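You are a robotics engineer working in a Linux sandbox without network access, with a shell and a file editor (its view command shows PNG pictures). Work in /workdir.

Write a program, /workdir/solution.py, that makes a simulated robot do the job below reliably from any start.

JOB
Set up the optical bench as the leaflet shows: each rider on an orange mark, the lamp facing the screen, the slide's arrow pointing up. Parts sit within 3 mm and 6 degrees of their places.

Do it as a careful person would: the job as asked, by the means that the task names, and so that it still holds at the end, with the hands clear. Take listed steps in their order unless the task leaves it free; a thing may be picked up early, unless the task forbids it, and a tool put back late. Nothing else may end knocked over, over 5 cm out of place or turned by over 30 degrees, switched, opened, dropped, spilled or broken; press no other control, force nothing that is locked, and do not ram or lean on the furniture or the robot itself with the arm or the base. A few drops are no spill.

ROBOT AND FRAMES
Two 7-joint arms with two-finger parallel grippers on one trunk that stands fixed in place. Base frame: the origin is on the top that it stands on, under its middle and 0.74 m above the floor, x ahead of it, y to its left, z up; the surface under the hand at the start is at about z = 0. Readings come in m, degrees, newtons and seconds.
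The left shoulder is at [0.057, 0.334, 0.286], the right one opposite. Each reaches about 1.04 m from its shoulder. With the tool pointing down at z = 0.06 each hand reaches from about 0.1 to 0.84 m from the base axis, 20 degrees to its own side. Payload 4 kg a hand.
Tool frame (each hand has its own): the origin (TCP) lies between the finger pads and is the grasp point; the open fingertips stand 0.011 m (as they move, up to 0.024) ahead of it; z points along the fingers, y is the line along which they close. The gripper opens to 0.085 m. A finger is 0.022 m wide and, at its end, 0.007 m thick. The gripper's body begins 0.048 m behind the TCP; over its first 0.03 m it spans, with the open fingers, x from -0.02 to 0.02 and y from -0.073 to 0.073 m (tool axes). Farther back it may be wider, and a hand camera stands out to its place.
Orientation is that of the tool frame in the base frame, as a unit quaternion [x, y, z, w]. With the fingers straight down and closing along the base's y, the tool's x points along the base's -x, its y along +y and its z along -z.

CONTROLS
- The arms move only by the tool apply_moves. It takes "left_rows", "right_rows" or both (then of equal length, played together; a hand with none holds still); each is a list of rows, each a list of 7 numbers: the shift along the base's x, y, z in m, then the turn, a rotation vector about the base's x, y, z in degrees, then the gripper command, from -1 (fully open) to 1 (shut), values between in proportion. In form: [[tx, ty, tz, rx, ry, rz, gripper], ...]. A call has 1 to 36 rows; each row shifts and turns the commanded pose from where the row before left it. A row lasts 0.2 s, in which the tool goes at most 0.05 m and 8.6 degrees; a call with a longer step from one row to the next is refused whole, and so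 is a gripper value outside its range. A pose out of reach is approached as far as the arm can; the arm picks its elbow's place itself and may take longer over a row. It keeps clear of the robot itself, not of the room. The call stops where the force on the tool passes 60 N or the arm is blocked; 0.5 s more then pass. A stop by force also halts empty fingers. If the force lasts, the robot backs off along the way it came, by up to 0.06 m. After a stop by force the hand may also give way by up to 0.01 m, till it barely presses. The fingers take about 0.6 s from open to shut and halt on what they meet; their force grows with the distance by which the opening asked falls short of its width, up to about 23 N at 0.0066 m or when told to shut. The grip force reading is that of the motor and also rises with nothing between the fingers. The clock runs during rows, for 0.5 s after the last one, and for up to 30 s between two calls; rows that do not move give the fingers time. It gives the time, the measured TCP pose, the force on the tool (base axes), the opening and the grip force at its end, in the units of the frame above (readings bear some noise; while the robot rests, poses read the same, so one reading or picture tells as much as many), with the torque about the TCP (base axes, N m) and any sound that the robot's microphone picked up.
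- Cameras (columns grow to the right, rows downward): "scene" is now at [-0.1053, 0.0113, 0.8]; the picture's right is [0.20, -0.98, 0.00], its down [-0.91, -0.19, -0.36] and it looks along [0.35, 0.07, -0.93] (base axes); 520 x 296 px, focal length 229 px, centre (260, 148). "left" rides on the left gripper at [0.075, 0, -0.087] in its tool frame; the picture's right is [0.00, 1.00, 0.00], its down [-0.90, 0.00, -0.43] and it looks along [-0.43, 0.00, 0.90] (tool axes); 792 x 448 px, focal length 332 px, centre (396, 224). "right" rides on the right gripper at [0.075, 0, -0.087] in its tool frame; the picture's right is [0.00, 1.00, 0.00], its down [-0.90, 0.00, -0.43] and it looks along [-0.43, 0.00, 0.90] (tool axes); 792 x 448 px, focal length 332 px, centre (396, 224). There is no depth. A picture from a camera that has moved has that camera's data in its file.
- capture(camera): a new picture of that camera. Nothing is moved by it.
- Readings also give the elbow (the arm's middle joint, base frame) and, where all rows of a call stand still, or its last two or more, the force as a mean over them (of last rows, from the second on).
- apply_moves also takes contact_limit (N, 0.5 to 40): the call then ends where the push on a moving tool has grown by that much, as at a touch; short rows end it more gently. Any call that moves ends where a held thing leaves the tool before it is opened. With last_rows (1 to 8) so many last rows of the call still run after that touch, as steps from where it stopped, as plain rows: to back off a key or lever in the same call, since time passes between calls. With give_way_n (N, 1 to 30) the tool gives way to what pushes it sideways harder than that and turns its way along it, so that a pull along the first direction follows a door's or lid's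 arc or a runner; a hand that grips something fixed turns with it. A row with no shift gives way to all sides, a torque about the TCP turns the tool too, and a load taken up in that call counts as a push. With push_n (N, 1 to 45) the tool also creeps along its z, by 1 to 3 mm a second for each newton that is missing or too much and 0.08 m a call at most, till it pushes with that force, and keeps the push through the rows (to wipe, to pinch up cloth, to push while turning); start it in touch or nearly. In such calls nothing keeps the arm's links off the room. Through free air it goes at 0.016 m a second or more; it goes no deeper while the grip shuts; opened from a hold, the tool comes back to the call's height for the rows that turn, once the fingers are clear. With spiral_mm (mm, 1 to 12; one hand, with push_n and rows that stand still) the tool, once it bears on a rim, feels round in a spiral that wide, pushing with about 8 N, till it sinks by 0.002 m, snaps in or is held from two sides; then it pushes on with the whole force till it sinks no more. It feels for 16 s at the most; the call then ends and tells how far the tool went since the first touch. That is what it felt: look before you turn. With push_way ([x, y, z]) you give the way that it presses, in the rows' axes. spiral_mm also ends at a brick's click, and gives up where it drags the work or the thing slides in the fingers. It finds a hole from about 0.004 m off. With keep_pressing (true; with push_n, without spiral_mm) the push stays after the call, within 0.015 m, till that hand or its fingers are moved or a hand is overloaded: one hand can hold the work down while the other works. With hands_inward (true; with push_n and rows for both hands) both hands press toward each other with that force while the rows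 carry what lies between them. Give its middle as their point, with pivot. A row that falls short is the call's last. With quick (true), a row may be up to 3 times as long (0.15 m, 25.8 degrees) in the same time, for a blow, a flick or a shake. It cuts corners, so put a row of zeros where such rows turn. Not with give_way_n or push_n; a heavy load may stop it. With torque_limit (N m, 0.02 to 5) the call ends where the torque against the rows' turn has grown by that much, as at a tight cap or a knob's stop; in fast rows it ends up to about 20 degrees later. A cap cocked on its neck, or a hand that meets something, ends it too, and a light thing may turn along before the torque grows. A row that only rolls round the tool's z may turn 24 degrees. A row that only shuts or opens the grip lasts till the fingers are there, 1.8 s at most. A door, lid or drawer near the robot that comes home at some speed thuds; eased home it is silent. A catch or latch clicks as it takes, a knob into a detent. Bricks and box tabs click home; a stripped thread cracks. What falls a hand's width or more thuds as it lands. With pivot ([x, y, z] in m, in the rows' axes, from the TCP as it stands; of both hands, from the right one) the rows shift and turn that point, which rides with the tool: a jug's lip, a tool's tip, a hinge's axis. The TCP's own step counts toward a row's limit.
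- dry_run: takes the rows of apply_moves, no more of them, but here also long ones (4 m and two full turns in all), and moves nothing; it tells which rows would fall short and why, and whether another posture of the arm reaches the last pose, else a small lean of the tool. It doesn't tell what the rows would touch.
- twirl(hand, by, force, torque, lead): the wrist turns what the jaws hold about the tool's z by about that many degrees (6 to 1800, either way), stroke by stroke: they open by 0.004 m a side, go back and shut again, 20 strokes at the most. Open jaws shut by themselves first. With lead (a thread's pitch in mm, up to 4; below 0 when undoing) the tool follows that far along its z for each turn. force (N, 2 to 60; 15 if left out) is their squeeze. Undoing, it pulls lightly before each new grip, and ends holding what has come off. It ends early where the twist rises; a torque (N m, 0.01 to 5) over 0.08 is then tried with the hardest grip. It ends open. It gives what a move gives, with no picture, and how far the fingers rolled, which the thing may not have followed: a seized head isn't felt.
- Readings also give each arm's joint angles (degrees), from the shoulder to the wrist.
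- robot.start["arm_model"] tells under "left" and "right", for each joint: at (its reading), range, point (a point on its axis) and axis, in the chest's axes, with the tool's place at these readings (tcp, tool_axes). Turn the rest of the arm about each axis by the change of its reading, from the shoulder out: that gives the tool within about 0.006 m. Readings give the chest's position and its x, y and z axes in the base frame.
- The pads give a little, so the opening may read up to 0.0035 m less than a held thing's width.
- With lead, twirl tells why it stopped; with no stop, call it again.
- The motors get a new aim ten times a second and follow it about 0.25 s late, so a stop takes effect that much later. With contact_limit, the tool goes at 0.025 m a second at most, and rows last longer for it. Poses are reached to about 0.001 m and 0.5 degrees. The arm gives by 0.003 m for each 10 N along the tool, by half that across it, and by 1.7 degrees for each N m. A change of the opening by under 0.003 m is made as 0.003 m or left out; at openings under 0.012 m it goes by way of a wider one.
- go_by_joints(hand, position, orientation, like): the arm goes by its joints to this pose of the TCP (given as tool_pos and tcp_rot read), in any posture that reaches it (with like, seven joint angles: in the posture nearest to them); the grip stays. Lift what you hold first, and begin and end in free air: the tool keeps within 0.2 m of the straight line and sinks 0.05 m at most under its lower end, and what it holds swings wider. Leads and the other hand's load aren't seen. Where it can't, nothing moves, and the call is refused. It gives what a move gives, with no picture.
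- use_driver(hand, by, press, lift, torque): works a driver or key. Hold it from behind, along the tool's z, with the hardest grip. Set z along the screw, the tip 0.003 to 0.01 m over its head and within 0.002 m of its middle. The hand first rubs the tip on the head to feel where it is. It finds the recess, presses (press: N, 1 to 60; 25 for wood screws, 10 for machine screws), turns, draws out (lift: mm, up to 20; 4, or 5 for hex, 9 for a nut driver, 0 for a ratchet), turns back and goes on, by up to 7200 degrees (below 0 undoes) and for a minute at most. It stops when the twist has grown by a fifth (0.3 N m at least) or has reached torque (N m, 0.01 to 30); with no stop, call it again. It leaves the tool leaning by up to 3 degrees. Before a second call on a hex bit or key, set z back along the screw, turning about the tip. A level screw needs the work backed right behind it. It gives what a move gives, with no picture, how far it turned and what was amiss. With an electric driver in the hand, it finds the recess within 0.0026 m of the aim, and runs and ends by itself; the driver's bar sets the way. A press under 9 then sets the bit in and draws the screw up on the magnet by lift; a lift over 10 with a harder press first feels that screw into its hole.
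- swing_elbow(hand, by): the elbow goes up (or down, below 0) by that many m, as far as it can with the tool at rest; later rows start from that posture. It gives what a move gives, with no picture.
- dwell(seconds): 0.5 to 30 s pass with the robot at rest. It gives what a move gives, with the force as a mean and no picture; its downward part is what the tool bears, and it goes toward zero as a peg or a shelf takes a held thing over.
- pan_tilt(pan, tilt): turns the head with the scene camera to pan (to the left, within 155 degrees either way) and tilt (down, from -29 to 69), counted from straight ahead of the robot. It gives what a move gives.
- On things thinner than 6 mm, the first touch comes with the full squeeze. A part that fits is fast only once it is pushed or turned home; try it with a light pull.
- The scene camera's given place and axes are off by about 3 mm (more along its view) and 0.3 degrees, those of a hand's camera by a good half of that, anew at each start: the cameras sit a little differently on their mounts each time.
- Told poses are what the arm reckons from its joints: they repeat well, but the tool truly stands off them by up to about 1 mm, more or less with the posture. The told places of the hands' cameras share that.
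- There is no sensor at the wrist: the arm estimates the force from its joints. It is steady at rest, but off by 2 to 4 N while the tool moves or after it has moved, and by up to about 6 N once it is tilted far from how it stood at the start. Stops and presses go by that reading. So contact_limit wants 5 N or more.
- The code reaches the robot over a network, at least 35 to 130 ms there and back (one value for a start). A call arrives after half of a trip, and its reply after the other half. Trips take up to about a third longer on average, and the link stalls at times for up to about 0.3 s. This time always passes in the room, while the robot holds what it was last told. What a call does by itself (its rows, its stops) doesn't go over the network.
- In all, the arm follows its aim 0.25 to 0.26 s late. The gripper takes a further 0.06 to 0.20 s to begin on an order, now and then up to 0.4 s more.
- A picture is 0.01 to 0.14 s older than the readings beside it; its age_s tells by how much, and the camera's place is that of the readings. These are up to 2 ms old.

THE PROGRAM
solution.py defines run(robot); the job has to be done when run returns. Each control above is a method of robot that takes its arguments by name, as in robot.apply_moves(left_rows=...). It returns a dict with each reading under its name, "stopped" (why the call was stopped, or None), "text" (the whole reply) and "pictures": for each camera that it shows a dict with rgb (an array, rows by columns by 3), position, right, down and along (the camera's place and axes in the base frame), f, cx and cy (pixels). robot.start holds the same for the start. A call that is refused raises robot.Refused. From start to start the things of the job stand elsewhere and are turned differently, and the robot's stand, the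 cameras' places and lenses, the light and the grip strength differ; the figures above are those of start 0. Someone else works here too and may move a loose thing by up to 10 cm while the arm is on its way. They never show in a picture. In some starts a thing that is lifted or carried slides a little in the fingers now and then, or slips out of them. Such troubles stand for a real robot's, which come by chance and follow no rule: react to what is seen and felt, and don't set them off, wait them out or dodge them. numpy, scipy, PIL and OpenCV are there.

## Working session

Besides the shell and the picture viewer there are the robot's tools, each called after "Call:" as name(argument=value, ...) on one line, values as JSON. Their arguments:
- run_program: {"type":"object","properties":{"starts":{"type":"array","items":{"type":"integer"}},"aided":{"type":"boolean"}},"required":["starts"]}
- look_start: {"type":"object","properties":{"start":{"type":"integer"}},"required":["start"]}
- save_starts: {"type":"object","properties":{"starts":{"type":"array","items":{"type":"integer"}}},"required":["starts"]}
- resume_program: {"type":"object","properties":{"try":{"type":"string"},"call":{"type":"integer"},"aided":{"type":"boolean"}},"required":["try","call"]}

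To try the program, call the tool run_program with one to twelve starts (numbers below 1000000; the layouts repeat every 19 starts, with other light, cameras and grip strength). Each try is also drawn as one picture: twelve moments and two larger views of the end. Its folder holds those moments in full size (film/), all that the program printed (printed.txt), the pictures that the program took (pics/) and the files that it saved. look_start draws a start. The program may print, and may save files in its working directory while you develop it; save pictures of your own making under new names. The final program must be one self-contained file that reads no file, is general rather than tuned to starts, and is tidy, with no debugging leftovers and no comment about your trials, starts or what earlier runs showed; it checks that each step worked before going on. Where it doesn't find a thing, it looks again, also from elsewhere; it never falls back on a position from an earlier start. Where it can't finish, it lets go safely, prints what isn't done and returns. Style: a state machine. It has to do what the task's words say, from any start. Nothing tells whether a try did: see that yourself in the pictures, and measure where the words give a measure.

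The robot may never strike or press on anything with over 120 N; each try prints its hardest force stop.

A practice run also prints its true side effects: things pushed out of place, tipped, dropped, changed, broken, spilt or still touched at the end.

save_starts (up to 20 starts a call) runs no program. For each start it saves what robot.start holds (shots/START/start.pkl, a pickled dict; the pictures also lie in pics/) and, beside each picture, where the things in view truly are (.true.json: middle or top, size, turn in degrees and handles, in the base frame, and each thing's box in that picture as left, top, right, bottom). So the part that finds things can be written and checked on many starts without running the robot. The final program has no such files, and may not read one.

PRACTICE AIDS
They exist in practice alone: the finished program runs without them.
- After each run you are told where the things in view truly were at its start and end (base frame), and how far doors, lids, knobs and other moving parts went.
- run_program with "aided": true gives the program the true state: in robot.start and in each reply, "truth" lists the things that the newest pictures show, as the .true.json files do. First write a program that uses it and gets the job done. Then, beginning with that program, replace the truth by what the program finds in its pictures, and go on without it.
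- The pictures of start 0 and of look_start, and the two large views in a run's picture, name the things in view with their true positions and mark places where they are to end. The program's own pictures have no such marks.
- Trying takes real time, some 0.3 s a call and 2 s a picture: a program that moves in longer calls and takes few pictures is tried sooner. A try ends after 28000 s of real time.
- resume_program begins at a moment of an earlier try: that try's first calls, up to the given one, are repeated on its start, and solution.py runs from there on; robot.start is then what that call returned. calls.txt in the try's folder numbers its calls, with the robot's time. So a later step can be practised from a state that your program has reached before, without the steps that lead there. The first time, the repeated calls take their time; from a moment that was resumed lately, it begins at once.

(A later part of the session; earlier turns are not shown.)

```bash
cd /workdir && ls && wc -l src/*.py && cat build.py all.sh && cat src/a_geometry.py
```

```text
__pycache__
all.sh
build.py
crop.py
dv.py
k0.py
lib0.py
mont.py
pics
runs
shots
sol.py
solution.py
src
start0
sv.py
t1.py
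t10.py
t11.py
t12.py
t13.py
t14.py
t15.py
t16.py
t17.py
t2.py
t3.py
t4.py
t5.py
t6.py
t7.py
t8.py
t9.py
tab.py
  237 src/a_geometry.py
  279 src/b_models.py
  339 src/c_vision.py
  263 src/d_finding.py
  342 src/e_planning.py
 1460 total
import glob,sys
src=''.join(open(f).read() for f in sorted(glob.glob('/workdir/src/*.py')))
open('/workdir/sol.py','w').write(src)
if len(sys.argv)>1:
    extra=''.join('\n\n'+open(f).read() for f in sys.argv[1:] if f!='final')
    open('/workdir/solution.py','w').write(src+extra)
export OMP_NUM_THREADS=1 OPENBLAS_NUM_THREADS=1; (python $1 0 1 2 3 4 5 6 7 8 9 > /tmp/o1 2>&1 &  python $1 10 11 12 13 14 15 16 17 18 > /tmp/o2 2>&1; wait); cat /tmp/o1 /tmp/o2
"""Sets up an optical bench: riders onto the rail's marks, optics into the riders, plates into the optics.

Every part is a union of convex solids. The same models serve to find the parts in the pictures,
to choose grasps that keep clear of everything, and to line a held part up with its seat.
"""
import copy
import itertools
from dataclasses import dataclass, field
from enum import Enum, IntEnum, auto
from functools import cached_property, lru_cache

import cv2
import numpy as np
from scipy import ndimage
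from scipy.sparse import csgraph
from scipy.spatial import ConvexHull
from scipy.spatial.transform import Rotation

MM = 0.001
DEG = np.pi / 180
X, Y, Z = np.eye(3)


# ---------------------------------------------------------------- poses (4 x 4 matrices)

def pose(position=(0, 0, 0), axes=None):
    matrix = np.eye(4)
    matrix[:3, 3] = position
    if axes is not None:
        matrix[:3, :3] = axes
    return matrix


def poses(positions, axes):
    matrices = np.tile(np.eye(4), (len(axes), 1, 1))
    matrices[:, :3, 3], matrices[:, :3, :3] = positions, axes
    return matrices


def spin(vectors):
    return Rotation.from_rotvec(vectors).as_matrix()


def turn(axis, degrees):
    return pose(axes=spin(np.asarray(axis) * degrees * DEG))


def spin_of(matrix):
    return Rotation.from_matrix(matrix[:3, :3]).as_rotvec()


def inverse(matrix):
    return pose(-matrix[:3, :3].T @ matrix[:3, 3], matrix[:3, :3].T)


def carry(matrix, points):
    """The points as moved by one pose, or by each of a stack of poses."""
    shift = matrix[:3, 3] if matrix.ndim == 2 else matrix[:, None, :3, 3]
    return np.asarray(points) @ np.swapaxes(matrix[..., :3, :3], -1, -2) + shift


def shifted(matrix, step):
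    return pose(step) @ matrix


def unit(vectors):
    vectors = np.asarray(vectors, float)
    return vectors / (np.linalg.norm(vectors, axis=-1, keepdims=True) + 1e-12)


def length(vectors):
    return np.sqrt(np.einsum("...i,...i", vectors, vectors))


def angle_between(first, second):
    """The turn from one pose to the other, in degrees."""
    cosine = (np.sum(first[:3, :3] * second[:3, :3]) - 1) / 2
    return np.arccos(np.clip(cosine, -1, 1)) / DEG


def between(first, second, share):
    """The pose that lies this share of the way from the first to the second."""
    return pose(first[:3, 3] + (second[:3, 3] - first[:3, 3]) * share,
                spin(spin_of(second @ inverse(first)) * share) @ first[:3, :3])


def upright(position, degrees):
    return pose(position) @ turn(Z, degrees)


def facing(position, along, downward):
    """A pose with its z along the given way and its y as near as can be to the other one."""
    along = unit(along)
    right = unit(np.cross(downward, along))
    return pose(position, np.c_[right, np.cross(along, right), along])


def spread_directions(count):
    heights, angles = np.linspace(1, -1, 2 * count + 1)[1::2], np.arange(count) * np.pi * (3 - np.sqrt(5))
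    return np.c_[np.sqrt(1 - heights ** 2)[:, None] * np.c_[np.cos(angles), np.sin(angles)], heights]


def lattice(*axes):
    return np.stack(np.meshgrid(*axes, indexing="ij"), -1)


# ---------------------------------------------------------------- shapes

class Paint(IntEnum):
    NONE = 0
    RED = 1
    GREEN = 2
    BLUE = 3
    YELLOW = 4
    ORANGE = 5
    WOOD = 6
    BLACK = 7
    SMOKE = 8
    WHITE = 9
    METAL = 10
    ROBOT = 11
    MIXED = 12
    TABLE = 13


class Solid:
    """The convex hull of some corners, given in mm."""

    def __init__(self, corners, paint):
        self.corners = np.asarray(corners, float) * MM
        self.paint = paint
        hull = ConvexHull(self.corners)
        self.triangles = self.corners[hull.simplices]
        same = np.abs(hull.equations[:, None] - hull.equations).max(2) < 1e-6
        self.planes = hull.equations[np.unique(same.argmax(1))]

    def edges(self):
        on = np.abs(self.corners @ self.planes[:, :3].T + self.planes[:, 3]) < 1e-7
        for i, j in zip(*np.nonzero(np.triu(on.astype(int) @ on.T >= 2, 1))):
            yield self.corners[i], self.corners[j]

    def skin(self, spacing):
        for a, b, c in self.triangles:
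            count = int(max(length(b - a), length(c - a), length(c - b)) / spacing) + 1
            i, j = np.triu_indices(count + 1)
            yield a + np.outer(i / count, b - a) + np.outer((j - i) / count, c - a)


def box(xs, ys, zs, paint):
    return Solid(list(itertools.product(xs, ys, zs)), paint)


def prism(outline, axis, span, paint):
    return Solid([np.insert(np.asarray(p, float), axis, s) for p in outline for s in span], paint)


def circle(radius, height, sides=24):
    angles = (np.arange(sides) + 0.5) * 2 * np.pi / sides
    radius = radius * (1 + (np.pi / sides) ** 2 / 4)
    return np.c_[radius * np.cos(angles), height + radius * np.sin(angles)]


def both(low, high):
    return (low, high), (-high, -low)


class Shape:
    """A rigid union of solids."""

    def __init__(self, solids, spacing=2.5 * MM):
        self.solids, self.spacing = solids, spacing
        self.planes = np.vstack([s.planes for s in solids])
        self.firsts = np.cumsum([0] + [len(s.planes) for s in solids[:-1]])
        self.paints = np.array([s.paint for s in solids])
        self.corners = np.vstack([s.corners for s in solids])
        self.low, self.high = self.corners.min(0), self.corners.max(0)
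        self.middle = (self.low + self.high) / 2
        self.radius = length(self.corners - self.middle).max()
        self.centres = np.array([s.corners.mean(0) for s in solids])
        self.radii = np.array([length(s.corners - c).max() for s, c in zip(solids, self.centres)])

    @cached_property
    def edge_points(self):
        """Points along the edges, and the way each edge runs."""
        points, ways = [], []
        for start, end in (edge for solid in self.solids for edge in solid.edges()):
            count = int(length(end - start) / self.spacing + 0.4)
            points += [start + (end - start) * (k + 0.5) / count for k in range(count)]
            ways += [unit(end - start)] * count
        first = np.unique(np.round(points, 5), axis=0, return_index=True)[1]
        return np.array(points)[first], np.array(ways)[first]

    @cached_property
    def skin(self):
        """Points all over the surface, about two spacings apart."""
        points = np.vstack([self.corners] + [p for solid in self.solids for p in solid.skin(2 * self.spacing)])
        points = points[np.unique(np.round(points / (2 * self.spacing)), axis=0, return_index=True)[1]]
        return points[self.distance(points) > -0.5 * MM]

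    @cached_property
    def aspects(self):
        """Directions all round and, as seen from each, evenly spread points with their paints."""
        directions, seen = spread_directions(150), []
        steps = np.arange(-self.radius, self.radius, 3 * MM)
        for direction in directions:
            eye = self.middle + direction * 0.3
            screen = facing(self.middle, -direction, (0.3, 0.5, 0.8))
            rays = unit(carry(screen, lattice(steps, steps, [0]).reshape(-1, 3)) - eye)
            depth, paint, _ = self.cast(eye, rays)
            seen.append(np.c_[eye + rays * np.minimum(depth, 1)[:, None], paint][paint > 0])
        most = max(map(len, seen))
        table = np.array([np.pad(rows, ((0, most - len(rows)), (0, 0))) for rows in seen], np.float32)
        return directions, table[..., :3], table[..., 3].astype(int)

    def distance(self, points, within=0.03):
        """No more than each point's distance from the surface; below 0 inside. Beyond within it is rough."""
        result = np.maximum(self.low - points, points - self.high).max(-1)
        near = result < within
        heights = points[near] @ self.planes[:, :3].T + self.planes[:, 3]
        result[near] = np.maximum(result[near], np.maximum.reduceat(heights, self.firsts, 1).min(1))
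        return result

    def cast(self, origin, rays):
        """Distance, paint and surface normal where each unit ray first meets the shape."""
        depth, paint, normal = np.full(len(rays), np.inf), np.zeros(len(rays), int), np.zeros((len(rays), 3))
        toward = self.centres - origin
        near = np.sum(toward ** 2, 1) - np.maximum(rays @ toward.T, 0) ** 2 < self.radii ** 2
        for k in np.nonzero(near.any(0))[0]:
            rows, planes = np.nonzero(near[:, k])[0], self.solids[k].planes
            slope = rays[rows] @ planes[:, :3].T + 1e-12
            reach = -(planes[:, :3] @ origin + planes[:, 3]) / slope
            entries = np.where(slope < 0, reach, -np.inf)
            enter, leave = entries.max(1), np.where(slope > 0, reach, np.inf).min(1)
            hit = (enter < leave) & (enter > 0) & (enter < depth[rows])
            rows = rows[hit]
            depth[rows], paint[rows], normal[rows] = enter[hit], self.paints[k], planes[entries[hit].argmax(1), :3]
        return depth, paint, normal
```

```bash
cd /workdir && cat src/b_models.py
```

```text
# ---------------------------------------------------------------- the kit (mm)
# Optics: the origin is under the collar, z up the stem, x along the light.

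def stem():
    tip = [(x * half, y * half, z) for half, z in ((3.5, -24), (5, -21.5), (5, 0)) for x in (-1, 1) for y in (-1, 1)]
    return [Solid(tip, Paint.METAL), box((-9, 9), (-9, 9), (0, 14), Paint.BLACK)]


def lamp_shape():
    return Shape(stem() + [
        box((-8, 8), (-6, 6), (14, 26), Paint.BLACK),
        Solid([(x, *p) for x, radius in ((-24, 18), (-22, 20), (18, 20)) for p in circle(radius, 45)], Paint.RED),
        prism(circle(16, 45), 0, (18, 30), Paint.BLACK),
        prism(circle(5, 45, 12), 0, (-26, -24), Paint.BLACK)])


def frame_shape():
    solids = stem() + [box((-8, 8), (-30, 30), (14, 20), Paint.BLUE)]
    for side in (-1, 1):
        solids.append(box((-8, 8), (25.8 * side, 30 * side), (20, 54), Paint.BLUE))
        for face in (-1, 1):
            cheek = [(8 * face, 20), (2 * face, 20), (2 * face, 50), (4 * face, 54), (8 * face, 54)]
            solids.append(prism(cheek, 1, (20 * side, 25.8 * side), Paint.BLUE))
    return Shape(solids)


def lens_shape():
    outer, inner = circle(28, 45), circle(22, 45)
    ring = [prism([outer[k - 1], outer[k], inner[k], inner[k - 1]], 0, (-6, 6), Paint.GREEN) for k in range(24)]
    return Shape(stem() + [box((-5, 5), (-6, 6), (14, 17.5), Paint.BLACK)] + ring)


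def clip_shape():
    solids = stem() + [box((-8, 8), (-45, 45), (8, 14), Paint.YELLOW)]
    for side in (-1, 1):
        solids.append(box((-8, 8), (40.8 * side, 45 * side), (14, 32), Paint.YELLOW))
        wall = [(8 * side, 14), (2 * side, 14), (2 * side, 28), (4 * side, 32), (8 * side, 32)]
        solids.append(prism(wall, 1, (-40.8, 40.8), Paint.YELLOW))
    return Shape(solids)


def slide_shape():
    """The origin is in the middle of the lower edge, x across the plate, z the way the arrow points."""
    return Shape([box((-1.5, 1.5), (-25, 25), (0, 50), Paint.SMOKE),
                  box((-1.6, 1.6), (-3.6, 3.6), (8, 26), Paint.WHITE),
                  prism([(-12, 26), (12, 26), (0, 42)], 0, (-1.6, 1.6), Paint.WHITE)])


def screen_shape():
    return Shape([box((-1.5, 1.5), (-40, 40), (0, 70), Paint.WHITE)])


def rider_shape():
    """The origin is between the feet, x along the rail."""
    solids = [box((-20, 20), (-22, 22), (14, 22), Paint.BLACK)]
    for side in (-1, 1):
        solids += [box((-20, 20), (15.9 * side, 22 * side), (0, 14), Paint.BLACK),
                   box((-11, 11), (5.4 * side, 11 * side), (22, 50), Paint.BLACK),
                   box((5.4 * side, 11 * side), (-5.4, 5.4), (22, 50), Paint.BLACK),
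                   box((-1, 1), (22 * side, 22.2 * side), (0, 22), Paint.WHITE)]
    return Shape(solids)


def rail_shape(marks=()):
    """The origin is under the middle, x from the red end to the black one."""
    ridge = [(y * half, z) for half, z in ((15.5, 24), (15.5, 39), (12.5, 42)) for y in (-1, 1)]
    solids = [box((-210, 210), (-35, 35), (6, 24), Paint.METAL), prism(ridge, 0, (-204, 204), Paint.METAL),
              box((-210, -204), (-16, 16), (24, 42), Paint.RED), box((204, 210), (-16, 16), (24, 42), Paint.BLACK)]
    for x in np.asarray(marks) / MM:
        solids.append(box((x - 1.5, x + 1.5), (-12, 12), (42, 42.2), Paint.ORANGE))
        solids += [prism([(x - 9, 35 * side), (x + 9, 35 * side), (x, 21 * side)], 2, (24, 24.2), Paint.ORANGE)
                   for side in (-1, 1)]
    return Shape(solids, 4 * MM)


def board_shape():
    return Shape([box((-100, 100), (-130, 130), (0, 22), Paint.WOOD)], 6 * MM)


def leaflet_shape():
    """The origin is in the middle of the sheet's lower edge, x away from the reader."""
    return Shape([prism([(0, 0), (0, 3), (142, 265), (195, 0)], 1, (-210, 210), Paint.MIXED)], 8 * MM)


@dataclass(eq=False)
class Kind:
    """A kind of part.

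    pinches: where the pads may bear (mm), the axis they close along, the width there (mm), a cost.
    lookalikes: turns about its middle after which it looks nearly the same.
    depth: how far it sinks into its seat.
    twins: turns about its middle after which it serves just as well.
    """
    shape: Shape
    paint: Paint
    pinches: list
    lookalikes: list
    depth: float
    twins: tuple = (turn(Z, 180),)

    def relabellings(self):
        middle = pose(self.shape.middle)
        return [np.eye(4)] + [middle @ twin @ inverse(middle) for twin in self.twins]


def around_x(degrees):
    return spin(X * degrees * DEG) @ Y


KINDS = {
    "rider": Kind(rider_shape(), Paint.BLACK,
                  [((0, 0, 39), Y, 22, 0), ((0, 0, 39), X, 22, 0.3), ((0, 0, 15), Y, 44, 1), ((0, 0, 18), X, 40, 1.5)],
                  [turn(Z, 90)], 14 * MM),
    "lamp": Kind(lamp_shape(), Paint.RED,
                 [((-2, 0, 45), around_x(a), 40, 0) for a in range(-60, 61, 15)] + [((2, 0, 45), X, 56, 1)],
                 [turn(Z, 180)], 24 * MM, ()),
    "frame": Kind(frame_shape(), Paint.BLUE,
                  [((0, 0, 40), Y, 60, 0), ((0, 0, 26), Y, 60, 0.3), ((0, 0, 11), X, 18, 1.5)]
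                  + [((0, y, 40), X, 16, 1) for y in (-25, 25)], [], 24 * MM),
    "lens": Kind(lens_shape(), Paint.GREEN,
                 [((0, 0, 45), around_x(a), 56, 0) for a in range(-60, 61, 15)]
                 + [(around_x(a) * 23 + 45 * Z, X, 12, 0.8) for a in range(0, 181, 45)], [], 24 * MM),
    "clip": Kind(clip_shape(), Paint.YELLOW,
                 [((0, y, 24), X, 16, abs(y) / 40) for y in (-28, 0, 28)] + [((0, y, 20), Z, 24, 1.5) for y in (-30, 30)],
                 [], 24 * MM),
    "slide": Kind(slide_shape(), Paint.SMOKE,
                  [((0, 0, 38), X, 3, 0), ((0, 0, 42), Y, 50, 2), ((0, 0, 25), Y, 50, 1.5), ((0, 0, 25), Z, 50, 1.5)]
                  + [((0, y, z), X, 3, 0.6) for y in (-14, 14) for z in (12, 40)],
                  [turn(X, 90), turn(X, 180), turn(X, 270)], 34 * MM),
    "screen": Kind(screen_shape(), Paint.WHITE,
                   [((0, 0, 56), X, 3, 0), ((0, 0, 35), Z, 70, 1.5), ((0, 0, 40), Y, 80, 3)]
                   + [((0, y, z), X, 3, 0.8) for y in (-28, 28) for z in (16, 54)], [turn(X, 90)], 18 * MM,
                   (turn(X, 180), turn(Y, 180), turn(Z, 180))),
}


# ---------------------------------------------------------------- the hand (mm, tool frame)

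def finger_advance(width):
    """How far the fingertips stand ahead of the TCP at this opening."""
    return 0.011 + 0.96 * (np.sqrt(0.05715 ** 2 - (width / 2 - 0.0049) ** 2) - 0.04305)


def finger_solids(opening_mm):
    half, tip = opening_mm / 2, finger_advance(opening_mm * MM) / MM
    pad = [(x * across, tip - z) for across, z in ((11, 37.5), (11, 4.5), (9.7, 1.3), (6.5, 0)) for x in (-1, 1)]
    back = [(6.5, 40), (13.4, 40), (13.4, 11), (11, 6), (6.5, 6)]
    return [solid for side in (-1, 1) for solid in (
        prism(pad, 1, (side * half, side * (half + 6.5)), Paint.ROBOT),
        prism([(side * (half + y), tip - z) for y, z in back], 0, (-7.2, 7.2), Paint.ROBOT))]


@lru_cache(maxsize=256)
def hand_shape(opening_mm):
    half, tip = opening_mm / 2, finger_advance(opening_mm * MM) / MM
    swing = 0.59 - np.arctan2(half - 4.9, tip + 32.55)
    crank = (30.6 + 32 * np.cos(swing), -83 + 32 * np.sin(swing))
    knuckle, hinge = (half + 7.8, tip - 43), (half + 25.8, tip - 50)
    links = [([knuckle, hinge], 8), ([knuckle, (12.7, -76)], 19.5), ([hinge, crank], 14), ([crank, (30.6, -83)], 6)]
    solids = [prism([(side * (p[0] + y), p[1] + z) for p in ends for y, z in circle(6.3, 0, 8)], 0, (-depth, depth),
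                    Paint.ROBOT) for ends, depth in links for side in (-1, 1)]
    palm = [(y * across, z) for across, z in ((18, -48), (42, -80), (38, -110)) for y in (-1, 1)]
    solids += [prism(palm, 0, (-18, 18), Paint.ROBOT), prism(circle(39, 0, 10), 2, (-172, -100), Paint.ROBOT),
               box((-54, -28), (-20, 20), (-123, -86), Paint.ROBOT), box((30, 70), (-8, 8), (-132, -100), Paint.ROBOT),
               box((64, 104), (-20, 20), (-120, -78), Paint.ROBOT), box((30, 89), (-46, 46), (-172, -140), Paint.ROBOT)]
    return Shape(finger_solids(opening_mm) + solids)


def hand_at(width):
    return hand_shape(round(width / MM, 1))


def hand_points(width):
    return thinned_hand(round(width / MM))


@lru_cache(maxsize=None)
def thinned_hand(opening_mm):
    """The hand's surface: closely spaced at the fingers, thinned out farther back."""
    points = hand_shape(opening_mm).skin
    cells = np.round(points / np.select([points[:, 2:] > -0.03, points[:, 2:] > -0.075], [MM, 9 * MM], 14 * MM))
    return points[np.unique(np.c_[cells, points[:, 2] > -0.03, points[:, 2] > -0.075], axis=0, return_index=True)[1]]


@dataclass(eq=False)
class Body:
    """A shape with a pose: in the base frame, or in the tool frame of the hand that holds it."""
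    name: str
    shape: Shape
    pose: np.ndarray
    hand: str = None

    def at(self, new_pose, hand=None):
        return Body(self.name, self.shape, new_pose, hand)

    @property
    def middle(self):
        return carry(self.pose, self.shape.middle)

    def distance(self, points, within=0.03):
        return self.shape.distance(carry(inverse(self.pose), points), within)


# ---------------------------------------------------------------- the arms

HANDS = ("left", "right")
OTHER = {"left": "right", "right": "left"}
SIDE = {"left": 1, "right": -1}
SIGNS = {"left": np.array([-1, 1, 1, 1, 1, 1, 1]), "right": np.array([1, 1, -1, 1, -1, 1, -1])}
LOWEST = np.array([-175, -126, -175, 2, -175, -117, -175])
HIGHEST = np.array([175, 126, 175, 145, 175, 117, 175])
UPPER_ARM, FOREARM, WRIST = 0.4208, 0.3143, 0.3095
LIMB_RADIUS = 0.055
OPEN = 0.085
SWIVELS = np.arange(-84, 85, 12) * DEG
HALF_TURN = np.diag([-1.0, -1.0, 1.0])


def shoulder(hand):
    return np.array([0.06, 0.33 * SIDE[hand], 0.286])


def arm_at(hand, joints):
    """The elbows, wrists and tool poses for rows of joint angles."""
    angles = np.atleast_2d(joints) * SIGNS[hand] * DEG
    upper = Rotation.from_euler("ZY", angles[:, :2]).as_matrix()
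    fore = upper @ Rotation.from_euler("ZY", angles[:, 2:4]).as_matrix()
    tool = fore @ Rotation.from_euler("ZYZ", angles[:, 4:]).as_matrix() @ HALF_TURN
    elbows = shoulder(hand) + upper[:, :, 2] * UPPER_ARM
    wrists = elbows + fore[:, :, 2] * FOREARM
    return elbows, wrists, poses(wrists + tool[:, :, 2] * WRIST, tool)


def ball_angles(axes):
    """Both sets of z-y-z angles that make up each of the turns."""
    angles = np.c_[np.arctan2(axes[:, 1, 2], axes[:, 0, 2]), np.arccos(np.clip(axes[:, 2, 2], -1, 1)),
                   np.arctan2(axes[:, 2, 1], -axes[:, 2, 0])] / DEG
    return angles, (angles * (1, -1, 1) + (360, 180, 360)) % 360 - 180


def postures(hand, tool):
    """Joint angles for the tool pose, one row for each branch and elbow swivel, always in the same order."""
    reach = tool[:3, 3] - WRIST * tool[:3, 2] - shoulder(hand)
    span, way = length(reach), unit(reach)
    if not abs(UPPER_ARM - FOREARM) < span < UPPER_ARM + FOREARM - 0.01:
        return np.full((4 * len(SWIVELS), 7), 999.0)
    bend = np.arccos((span ** 2 - UPPER_ARM ** 2 - FOREARM ** 2) / (2 * UPPER_ARM * FOREARM))
    along, up = (span ** 2 + UPPER_ARM ** 2 - FOREARM ** 2) / (2 * span), unit(Z - way * way[2])
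    outward = np.outer(np.cos(SWIVELS), up) + np.outer(np.sin(SWIVELS), np.cross(way, up))
    upper = (way * along + outward * np.sqrt(UPPER_ARM ** 2 - along ** 2)) / UPPER_ARM
    hinge = unit(np.cross(upper, way))
    first = np.stack([np.cross(hinge, upper), hinge, upper], 2)
    last = (first @ spin(Y * bend)).transpose(0, 2, 1) @ tool[:3, :3] @ HALF_TURN
    bends = np.full(len(SWIVELS), bend / DEG)
    return np.vstack([np.c_[a, bends, b] for a in ball_angles(first) for b in ball_angles(last)]) * SIGNS[hand]


def joint_room(joints):
    return np.minimum(joints - LOWEST, HIGHEST - joints)


@lru_cache(maxsize=None)
def limb_shape(span):
    return Shape([prism(circle(LIMB_RADIUS / MM, 0, 8), 2, (-45, span / MM + 45), Paint.ROBOT)])


def arm_bodies(hand, joints, tool):
    elbow, wrist = arm_at(hand, joints)[0][0], tool[:3, 3] - WRIST * tool[:3, 2]
    limbs = [(shoulder(hand), elbow, UPPER_ARM), (elbow, wrist, FOREARM), (wrist, tool[:3, 3], 0.09)]
    return [Body("arm", limb_shape(span), facing(start, end - start, (0.3, 0.5, 0.8))) for start, end, span in limbs]


def column(x, y, radius, height):
    return Body("trunk", Shape([prism(circle(radius, 0, 12), 2, (0, height), Paint.ROBOT)]), pose((x, y, 0)))


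TRUNK = [column(0.06, 0.33, 52, 290), column(0.06, -0.33, 52, 290), column(0, 0, 80, 130), column(-0.03, 0, 65, 850)]
```

```bash
cd /workdir && cat src/c_vision.py
```

```text
# ---------------------------------------------------------------- pictures

WORK_AREA = np.array([[0.04, -0.68], [0.70, 0.68]])
TABLE_GREY = 130
GAMMA = 2.2
COARSE = 4
UNPAINTED = {Paint.NONE, Paint.METAL, Paint.ROBOT, Paint.MIXED}
MISTAKEN = {(Paint.METAL, Paint.WHITE), (Paint.BLACK, Paint.SMOKE), (Paint.SMOKE, Paint.BLACK),
            (Paint.BLUE, Paint.SMOKE), (Paint.GREEN, Paint.SMOKE)}


class Eye:
    """A hand's camera at some pose, with the robot as it stands at that moment."""

    def __init__(self, picture, camera, tools, robot):
        self.camera, self.tools, self.robot = camera, tools, robot
        self.focal, self.centre = picture["f"], np.array([picture["cx"], picture["cy"]]) - 0.5
        self.size = np.array(picture["rgb"].shape[1::-1])

    def placed(self, body):
        return body.pose if body.hand is None else self.tools[body.hand] @ body.pose

    def project(self, points):
        local = carry(inverse(self.camera), points)
        depth = local[..., 2]
        return local[..., :2] / np.maximum(depth, 1e-3)[..., None] * self.focal + self.centre, depth

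    def rays(self, pixels):
        flat = (np.asarray(pixels, float) - self.centre) / self.focal
        return unit(np.c_[flat, np.ones(len(flat))]) @ self.camera[:3, :3].T

    def on_level(self, pixels, height):
        rays, eye = self.rays(pixels), self.camera[:3, 3]
        return eye + rays * ((height - eye[2]) / np.minimum(rays[:, 2], -1e-3))[:, None]

    def inside(self, pixels, border=0):
        return np.all((pixels >= border) & (pixels <= self.size - 1 - border), -1)

    def cast(self, bodies, pixels):
        """Per pixel: distance, paint, normal and index of the nearest of the bodies (-1 for none)."""
        rays, count = self.rays(pixels), len(pixels)
        depth, paint, normal, which = np.full(count, np.inf), np.zeros(count, int), np.zeros((count, 3)), np.full(count, -1)
        for k, body in enumerate(bodies):
            placed = self.placed(body)
            toward = carry(placed, body.shape.middle) - self.camera[:3, 3]
            if toward @ toward - np.max(rays @ toward, initial=0) ** 2 > body.shape.radius ** 2:
                continue
            found = body.shape.cast(carry(inverse(placed), self.camera[:3, 3]), rays @ placed[:3, :3])
            nearer = found[0] < depth
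            depth[nearer], paint[nearer], which[nearer] = found[0][nearer], found[1][nearer], k
            normal[nearer] = found[2][nearer] @ placed[:3, :3].T
        return depth, paint, normal, which


class View(Eye):
    """A picture, with its colours balanced on the grey table top."""

    def __init__(self, picture, camera, tools, robot):
        super().__init__(picture, camera, tools, robot)
        self.colour = picture["rgb"].astype(np.float32)
        self._likeness, self._covers = {}, {}

    def table_colour(self):
        pixels = lattice(np.arange(0, self.size[0], 8), np.arange(0, self.size[1], 8)).reshape(-1, 2)
        colours = sample(self.colour, pixels)[in_work_area(self.on_level(pixels, 0))]
        colours = colours[colours[:, 1] > 0.6 * np.median(colours[:, 1])]
        tints, tint = np.log((colours[:, ::2] + 3) / (colours[:, 1:2] + 3)), np.zeros(2)
        for width in (0.35, 0.15, 0.08, 0.08):
            near = length(tints - tint) <= max(width, np.percentile(length(tints - tint), 10))
            tint = np.median(tints[near], 0)
        return np.median(colours[near], 0)

    def balance(self, table_colour):
        self.colour *= np.float32(TABLE_GREY / table_colour)
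        return self

    @cached_property
    def light(self):
        """The picture in linear light, where a blurred edge is steepest at its true place."""
        return cv2.GaussianBlur(((self.colour + 4) / 100) ** np.float32(GAMMA), (0, 0), 0.6)

    def likeness(self, paint):
        if paint not in self._likeness:
            self._likeness[paint] = paint_likeness(self.colour, paint)
        return self._likeness[paint]

    def cover(self, body):
        """Coarse pictures of the body's distance and paint, a little wider than its outline."""
        placed = self.placed(body)
        key = id(body.shape), np.round(placed, 3).tobytes()
        if key not in self._covers:
            pixels = lattice(np.arange(0, self.size[1], COARSE), np.arange(0, self.size[0], COARSE))[..., ::-1]
            depth, paint = (a.reshape(pixels.shape[:2]) for a in self.cast([body], pixels.reshape(-1, 2))[:2])
            self._covers[key] = (ndimage.minimum_filter(depth.astype(np.float32), 3),
                                 [ndimage.maximum_filter(paint == p, 3) for p in np.unique(paint)[1:]],
                                 np.unique(paint)[1:])
        return self._covers[key]

    def sight(self, paint, known):
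        """Per coarse pixel: how far off something with this paint could be told from the known things."""
        reach = np.full(-(-self.size[::-1] // COARSE), 9, np.float32)
        for body in [*known, *self.robot]:
            depth, patches, paints = self.cover(body)
            reach = np.minimum(reach, depth + 0.012)
            for patch, own in zip(patches, paints):
                if own in (paint, Paint.MIXED, Paint.ROBOT) or (own, paint) in MISTAKEN:
                    reach[patch] = 0
        return reach

    def votes(self, points, paint, known, grown=1):
        """Per point: up to 1 where the picture has the paint, down to -1 where it hasn't, 0 where it can't tell."""
        pixels, depth = self.project(points)
        told = self.inside(pixels) & (depth > 0.04)
        told &= sample(self.sight(paint, known), pixels / COARSE, cv2.INTER_NEAREST) > length(points - self.camera[:3, 3])
        return told * (2 * sample(cv2.dilate(self.likeness(paint), np.ones((grown, grown))), pixels) - 1)


def in_work_area(points):
    return np.all((points[..., :2] > WORK_AREA[0]) & (points[..., :2] < WORK_AREA[1]), -1)


def sample(image, pixels, blending=cv2.INTER_LINEAR):
    grid = np.asarray(pixels, np.float32).reshape(len(pixels), -1, 2)
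    values = cv2.remap(image, grid, None, blending, borderMode=cv2.BORDER_REPLICATE)
    return values.reshape(np.shape(pixels)[:-1] + image.shape[2:])


def ramp(values, start, end):
    return np.clip((values - start) / (end - start), 0, 1)


def paint_likeness(colour, paint):
    """How much each pixel looks like the paint, from 0 to 1. The colours are balanced on the table top."""
    red, green, blue = cv2.split(cv2.GaussianBlur(colour, (0, 0), 0.7) + 6)
    warm, cold, bright = np.log(red / green), np.log(blue / green), np.maximum(np.maximum(red, green), blue)
    tint = np.hypot(warm, cold)
    tests = {
        Paint.RED: [(warm, 0.35, 0.75), (cold, -0.5, -0.3)],
        Paint.GREEN: [(warm, -0.05, -0.35), (cold, -0.05, -0.2)],
        Paint.BLUE: [(cold - warm, 0.2, 0.6), (cold, 0.1, 0.3)],
        Paint.YELLOW: [(cold, -0.45, -0.8), (warm, 0.6, 0.45), (warm, 0.05, 0.15)],
        Paint.ORANGE: [(warm, 0.3, 0.6), (cold, -0.15, -0.45)],
        Paint.WOOD: [(warm - cold, 0.2, 0.42), (warm, 0.5, 0.38), (cold, -0.7, -0.5), (warm, 0.03, 0.12)],
        Paint.BLACK: [(bright, 88, 50), (tint, 0.55, 0.3)],
        Paint.SMOKE: [(bright, 125, 85), (blue, 85, 65), (tint, 0.75, 0.5)],
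        Paint.MIXED: [(bright, 130, 175), (tint, 0.32, 0.16)]}
    if paint in (Paint.TABLE, Paint.WHITE):
        tinge = np.hypot(cv2.blur(warm, (5, 5)), cv2.blur(cold, (5, 5)))
        if paint == Paint.TABLE:
            return ramp(tinge, 0.065, 0.03)
        plain = (tinge < 0.028) & (bright > 90) & (bright < 195)
        total, share = (cv2.blur(cv2.blur(np.float32(plain * v), (71, 71)), (71, 71)) for v in (bright, 1))
        return ramp(bright - (total + 0.03 * 125) / (share + 0.03), 8, 32) * ramp(tint, 0.34, 0.18)
    return np.prod([ramp(*test) for test in tests[paint]], 0)


# ---------------------------------------------------------------- fitting models to edges

@dataclass(eq=False)
class Freedom:
    """How far a pose may move in a fit: a frame, and the spread along and about its axes."""
    frame: np.ndarray
    spread: np.ndarray
    step: np.ndarray = field(default_factory=lambda: np.zeros(6))

    def motion(self):
        return self.frame @ pose(self.step[:3], spin(self.step[3:])) @ inverse(self.frame)

    def slopes(self, points, pulls, parent=np.eye(4)):
        frame = parent @ self.frame
        axes, pivot = frame[:3, :3], frame[:3, 3] + frame[:3, :3] @ self.step[:3]
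        return np.c_[pulls @ axes, np.cross(points - pivot, pulls) @ axes]


def freedom(frame, shifts_mm, turns_deg):
    return Freedom(frame, np.r_[np.ones(3) * shifts_mm * MM, np.ones(3) * turns_deg * DEG])


def free_about_middle(body, shifts_mm, turns_deg):
    return freedom(body.pose @ pose(body.shape.middle), np.array(shifts_mm), np.array(turns_deg))


class Trace:
    """The edges of one body that one view shows, and where the picture has them."""

    def __init__(self, view, body, others, fine):
        self.view, self.body = view, body
        self.points, self.ways = body.shape.edge_points
        world, pixels, normals = self.project()
        keep = view.inside(pixels, 5) & (view.project(world)[1] > 0.04)
        bodies = [body] + [b for b in [*others, *view.robot] if b is not body]
        keep[keep] = view.cast(bodies, pixels[keep])[0] > length(world[keep] - view.camera[:3, 3]) - 0.4 * MM
        offsets = np.array([-3, -0.6, 0.6, 3])
        probes = pixels[keep, None] + normals[keep, None] * offsets[:, None]
        depth, paint, facing, which = (a.reshape((-1, 4) + a.shape[1:]) for a in view.cast(bodies, probes.reshape(-1, 2)))
        distance = length(world[keep] - view.camera[:3, 3])[:, None]
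        covered = ((which > 0) & (depth < distance + 3 * MM) & (paint == Paint.ROBOT)).any(1)
        if body.name != "hand":
            paint = np.where(paint == Paint.ROBOT, Paint.BLACK, paint)
        outline = paint[:, 1] != paint[:, 2]
        crease = (np.sum(facing[:, 1] * facing[:, 2], 1) < 0.8) & (paint == paint[:, :1]).all(1)
        crease &= (np.sum(facing[:, :2].prod(1), 1) > 0.9) & (np.sum(facing[:, 2:].prod(1), 1) > 0.9)
        use = (outline | crease & fine) & (which[:, 1:3] == 0).any(1) & ~covered
        self.points, self.ways = self.points[keep][use], self.ways[keep][use]
        self.sides, self.outline = paint[use, 1:3], outline[use]
        self.own = which[use, 1:3] == 0
        self.painted = self.outline & (self.own & (self.sides != Paint.METAL)).any(1)
        self.found = self.normals = self.weight = self.agrees = None

    def project(self):
        placed = self.view.placed(self.body)
        world = carry(placed, self.points)
        pixels = self.view.project(world)[0]
        along = unit(self.view.project(world + self.ways @ placed[:3, :3].T * MM)[0] - pixels)
        return world, pixels, along[:, ::-1] * (-1, 1)

    def search(self, reach):
        """Looks across each edge, up to so many pixels to either side, for the step that its paints predict."""
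        _, pixels, self.normals = self.project()
        offsets = np.arange(-reach - 2, reach + 2.1, 0.5)
        line = pixels[:, None] + self.normals[:, None] * offsets[:, None]
        along = self.normals[:, None, ::-1] * (1, -1)
        light = sum(sample(self.view.light, line + along * k) for k in (-1.2, 0, 1.2)) / 3
        tone = light ** (0.5 / GAMMA) * 160
        step, contrast = (length(values[:, 5:-3] - values[:, 3:-5]) for values in (light, tone))
        gate, gated = np.zeros_like(step), np.zeros(len(step), bool)
        for side, sign in ((0, 1), (1, -1)):
            for paint in set(self.sides[self.outline & self.own[:, side], side]) - UNPAINTED:
                rows = self.outline & self.own[:, side] & (self.sides[:, side] == paint)
                like = sample(self.view.likeness(paint), line[rows])
                gate[rows] = np.maximum(gate[rows], sign * (like[:, :-8] - like[:, 8:]))
                gated |= rows
        gate = np.where(gated[:, None], ramp(gate, -0.02, 0.5), 0.6)
        peak = np.zeros_like(step, bool)
        peak[:, 1:-1] = (step[:, 1:-1] >= step[:, :-2]) & (step[:, 1:-1] > step[:, 2:])
        merit = peak * gate * contrast / (contrast + 12) * ramp(contrast, 2, 5)
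        best = np.clip((merit * np.exp(-0.5 * (offsets[4:-4] / reach) ** 2)).argmax(1), 1, step.shape[1] - 2)
        rows = np.arange(len(best))
        before, at, after = (step[rows, best + k] for k in (-1, 0, 1))
        between = np.clip((before - after) / np.minimum(before - 2 * at + after, -1e-9) / 2, -1, 1)
        self.found = pixels + self.normals * (offsets[4:-4][best] + between * 0.5)[:, None]
        self.weight = merit[rows, best]

    def misses(self):
        """Distances to the found edges in pixels, the points, and how the distances change as these move."""
        world = carry(self.view.placed(self.body), self.points)
        pixels, depth = self.view.project(world)
        pulls = np.c_[self.normals * self.view.focal, -np.sum(self.normals * (pixels - self.view.centre), 1)]
        return np.sum(self.normals * (pixels - self.found), 1), world, pulls / depth[:, None] @ self.view.camera[:3, :3].T


class Fit:
    """Moves the bodies in free (body: Freedom) and the cameras in drifting (view: Freedom) onto the edges seen."""

    def __init__(self, free, views, others=(), drifting=None):
        self.free, self.views, self.drifting = free, views, drifting or {}
        self.scene = [*free, *(body for body in others if body not in free)]
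        self.unknowns = list(dict.fromkeys([*free.values(), *self.drifting.values()]))
        self.columns = {f: slice(6 * k, 6 * k + 6) for k, f in enumerate(self.unknowns)}
        self.prior = np.concatenate([f.spread for f in self.unknowns]) ** -2
        self.traces, self.information = [], np.diag(self.prior)

    def trace(self, fine):
        traces = [Trace(view, body, self.scene, fine) for view in self.views for body in self.free]
        self.traces = [trace for trace in traces if len(trace.points) > 3]

    def weigh(self, scale):
        """Gathers what the traces tell, and returns the step that fits them best."""
        self.information = np.diag(self.prior)
        gradient = self.prior * np.concatenate([f.step for f in self.unknowns])
        for trace in self.traces:
            miss, world, pulls = trace.misses()
            body, view = trace.body, trace.view
            slopes = np.zeros((len(miss), len(self.prior)))
            parent = np.eye(4) if body.hand is None else view.tools[body.hand]
            slopes[:, self.columns[self.free[body]]] = self.free[body].slopes(world, pulls, parent)
            if view in self.drifting:
                slopes[:, self.columns[self.drifting[view]]] = -self.drifting[view].slopes(world, pulls)
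            weight = trace.weight / (1 + (miss / scale) ** 2) ** 2 / max(1, scale)
            self.information += slopes.T @ (slopes * weight[:, None])
            gradient += slopes.T @ (miss * weight)
        return np.linalg.solve(self.information, -gradient)

    def run(self, reaches=(9, 6, 4, 3, 2, 2)):
        before, cameras = {b: b.pose for b in self.free}, {v: v.camera for v in self.drifting}
        for k, reach in enumerate(reaches):
            if k % 2 == 0 or reach > 5:
                self.trace(reach <= 3)
            for trace in self.traces:
                trace.search(reach)
            for scale in (reach, reach * 0.6, reach * 0.4):
                change = self.weigh(scale)
                for f in self.unknowns:
                    f.step = f.step + change[self.columns[f]]
                for body, f in self.free.items():
                    body.pose = f.motion() @ before[body]
                for view, f in self.drifting.items():
                    view.camera = f.motion() @ cameras[view]
        for trace in self.traces:
            trace.agrees = (np.abs(trace.misses()[0]) < 1.2) & (trace.weight > 0.15)
        for view, camera in cameras.items():
            view.camera = camera
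        return self

    def foresee(self):
        """What a fit would tell if these cameras saw the bodies where they are believed to be."""
        self.trace(False)
        for trace in self.traces:
            _, trace.found, trace.normals = trace.project()
            dark = np.isin(trace.sides, (Paint.BLACK, Paint.SMOKE)).all(1)
            trace.weight = np.where(trace.painted, 0.3, 0.05) * ~dark
        self.weigh(1)
        return self

    def doubt(self, body, relative_to=None):
        """Standard deviations along and about the axes of the body's Freedom."""
        rows = np.eye(len(self.prior))[self.columns[self.free[body]]]
        if relative_to is not None:
            rows = rows - np.eye(len(self.prior))[self.columns[self.free[relative_to]]]
        return np.sqrt(np.diag(rows @ np.linalg.solve(self.information, rows.T)))

    def support(self, body, view=None):
        """The share of the body's painted outline that was found where the model has it."""
        hits = [t.agrees[t.painted] for t in self.traces if t.body is body and view in (None, t.view)]
        return sum(map(np.sum, hits)) / (sum(map(len, hits)) + 2)


def camera_mount(views, hand, told_mount):
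    """Where the camera truly sits on the hand, from where it sees that hand's fingers."""
    shape = next(body.shape for body in views[0].robot if body.hand == hand)
    fingers = Body("hand", Shape(shape.solids[:4], 1.5 * MM), np.eye(4), hand)
    links = Body("links", Shape(shape.solids[4:]), np.eye(4), hand)
    bare = [copy.copy(view) for view in views]
    for view in bare:
        view.robot, view.camera = [links], view.tools[hand] @ told_mount
    result = Fit({fingers: freedom(told_mount, np.array([2, 2, 3]), 0.2)}, bare).run((12, 9, 6, 4, 3, 3, 2, 2))
    return inverse(fingers.pose) @ told_mount if result.support(fingers) > 0.4 else told_mount
```

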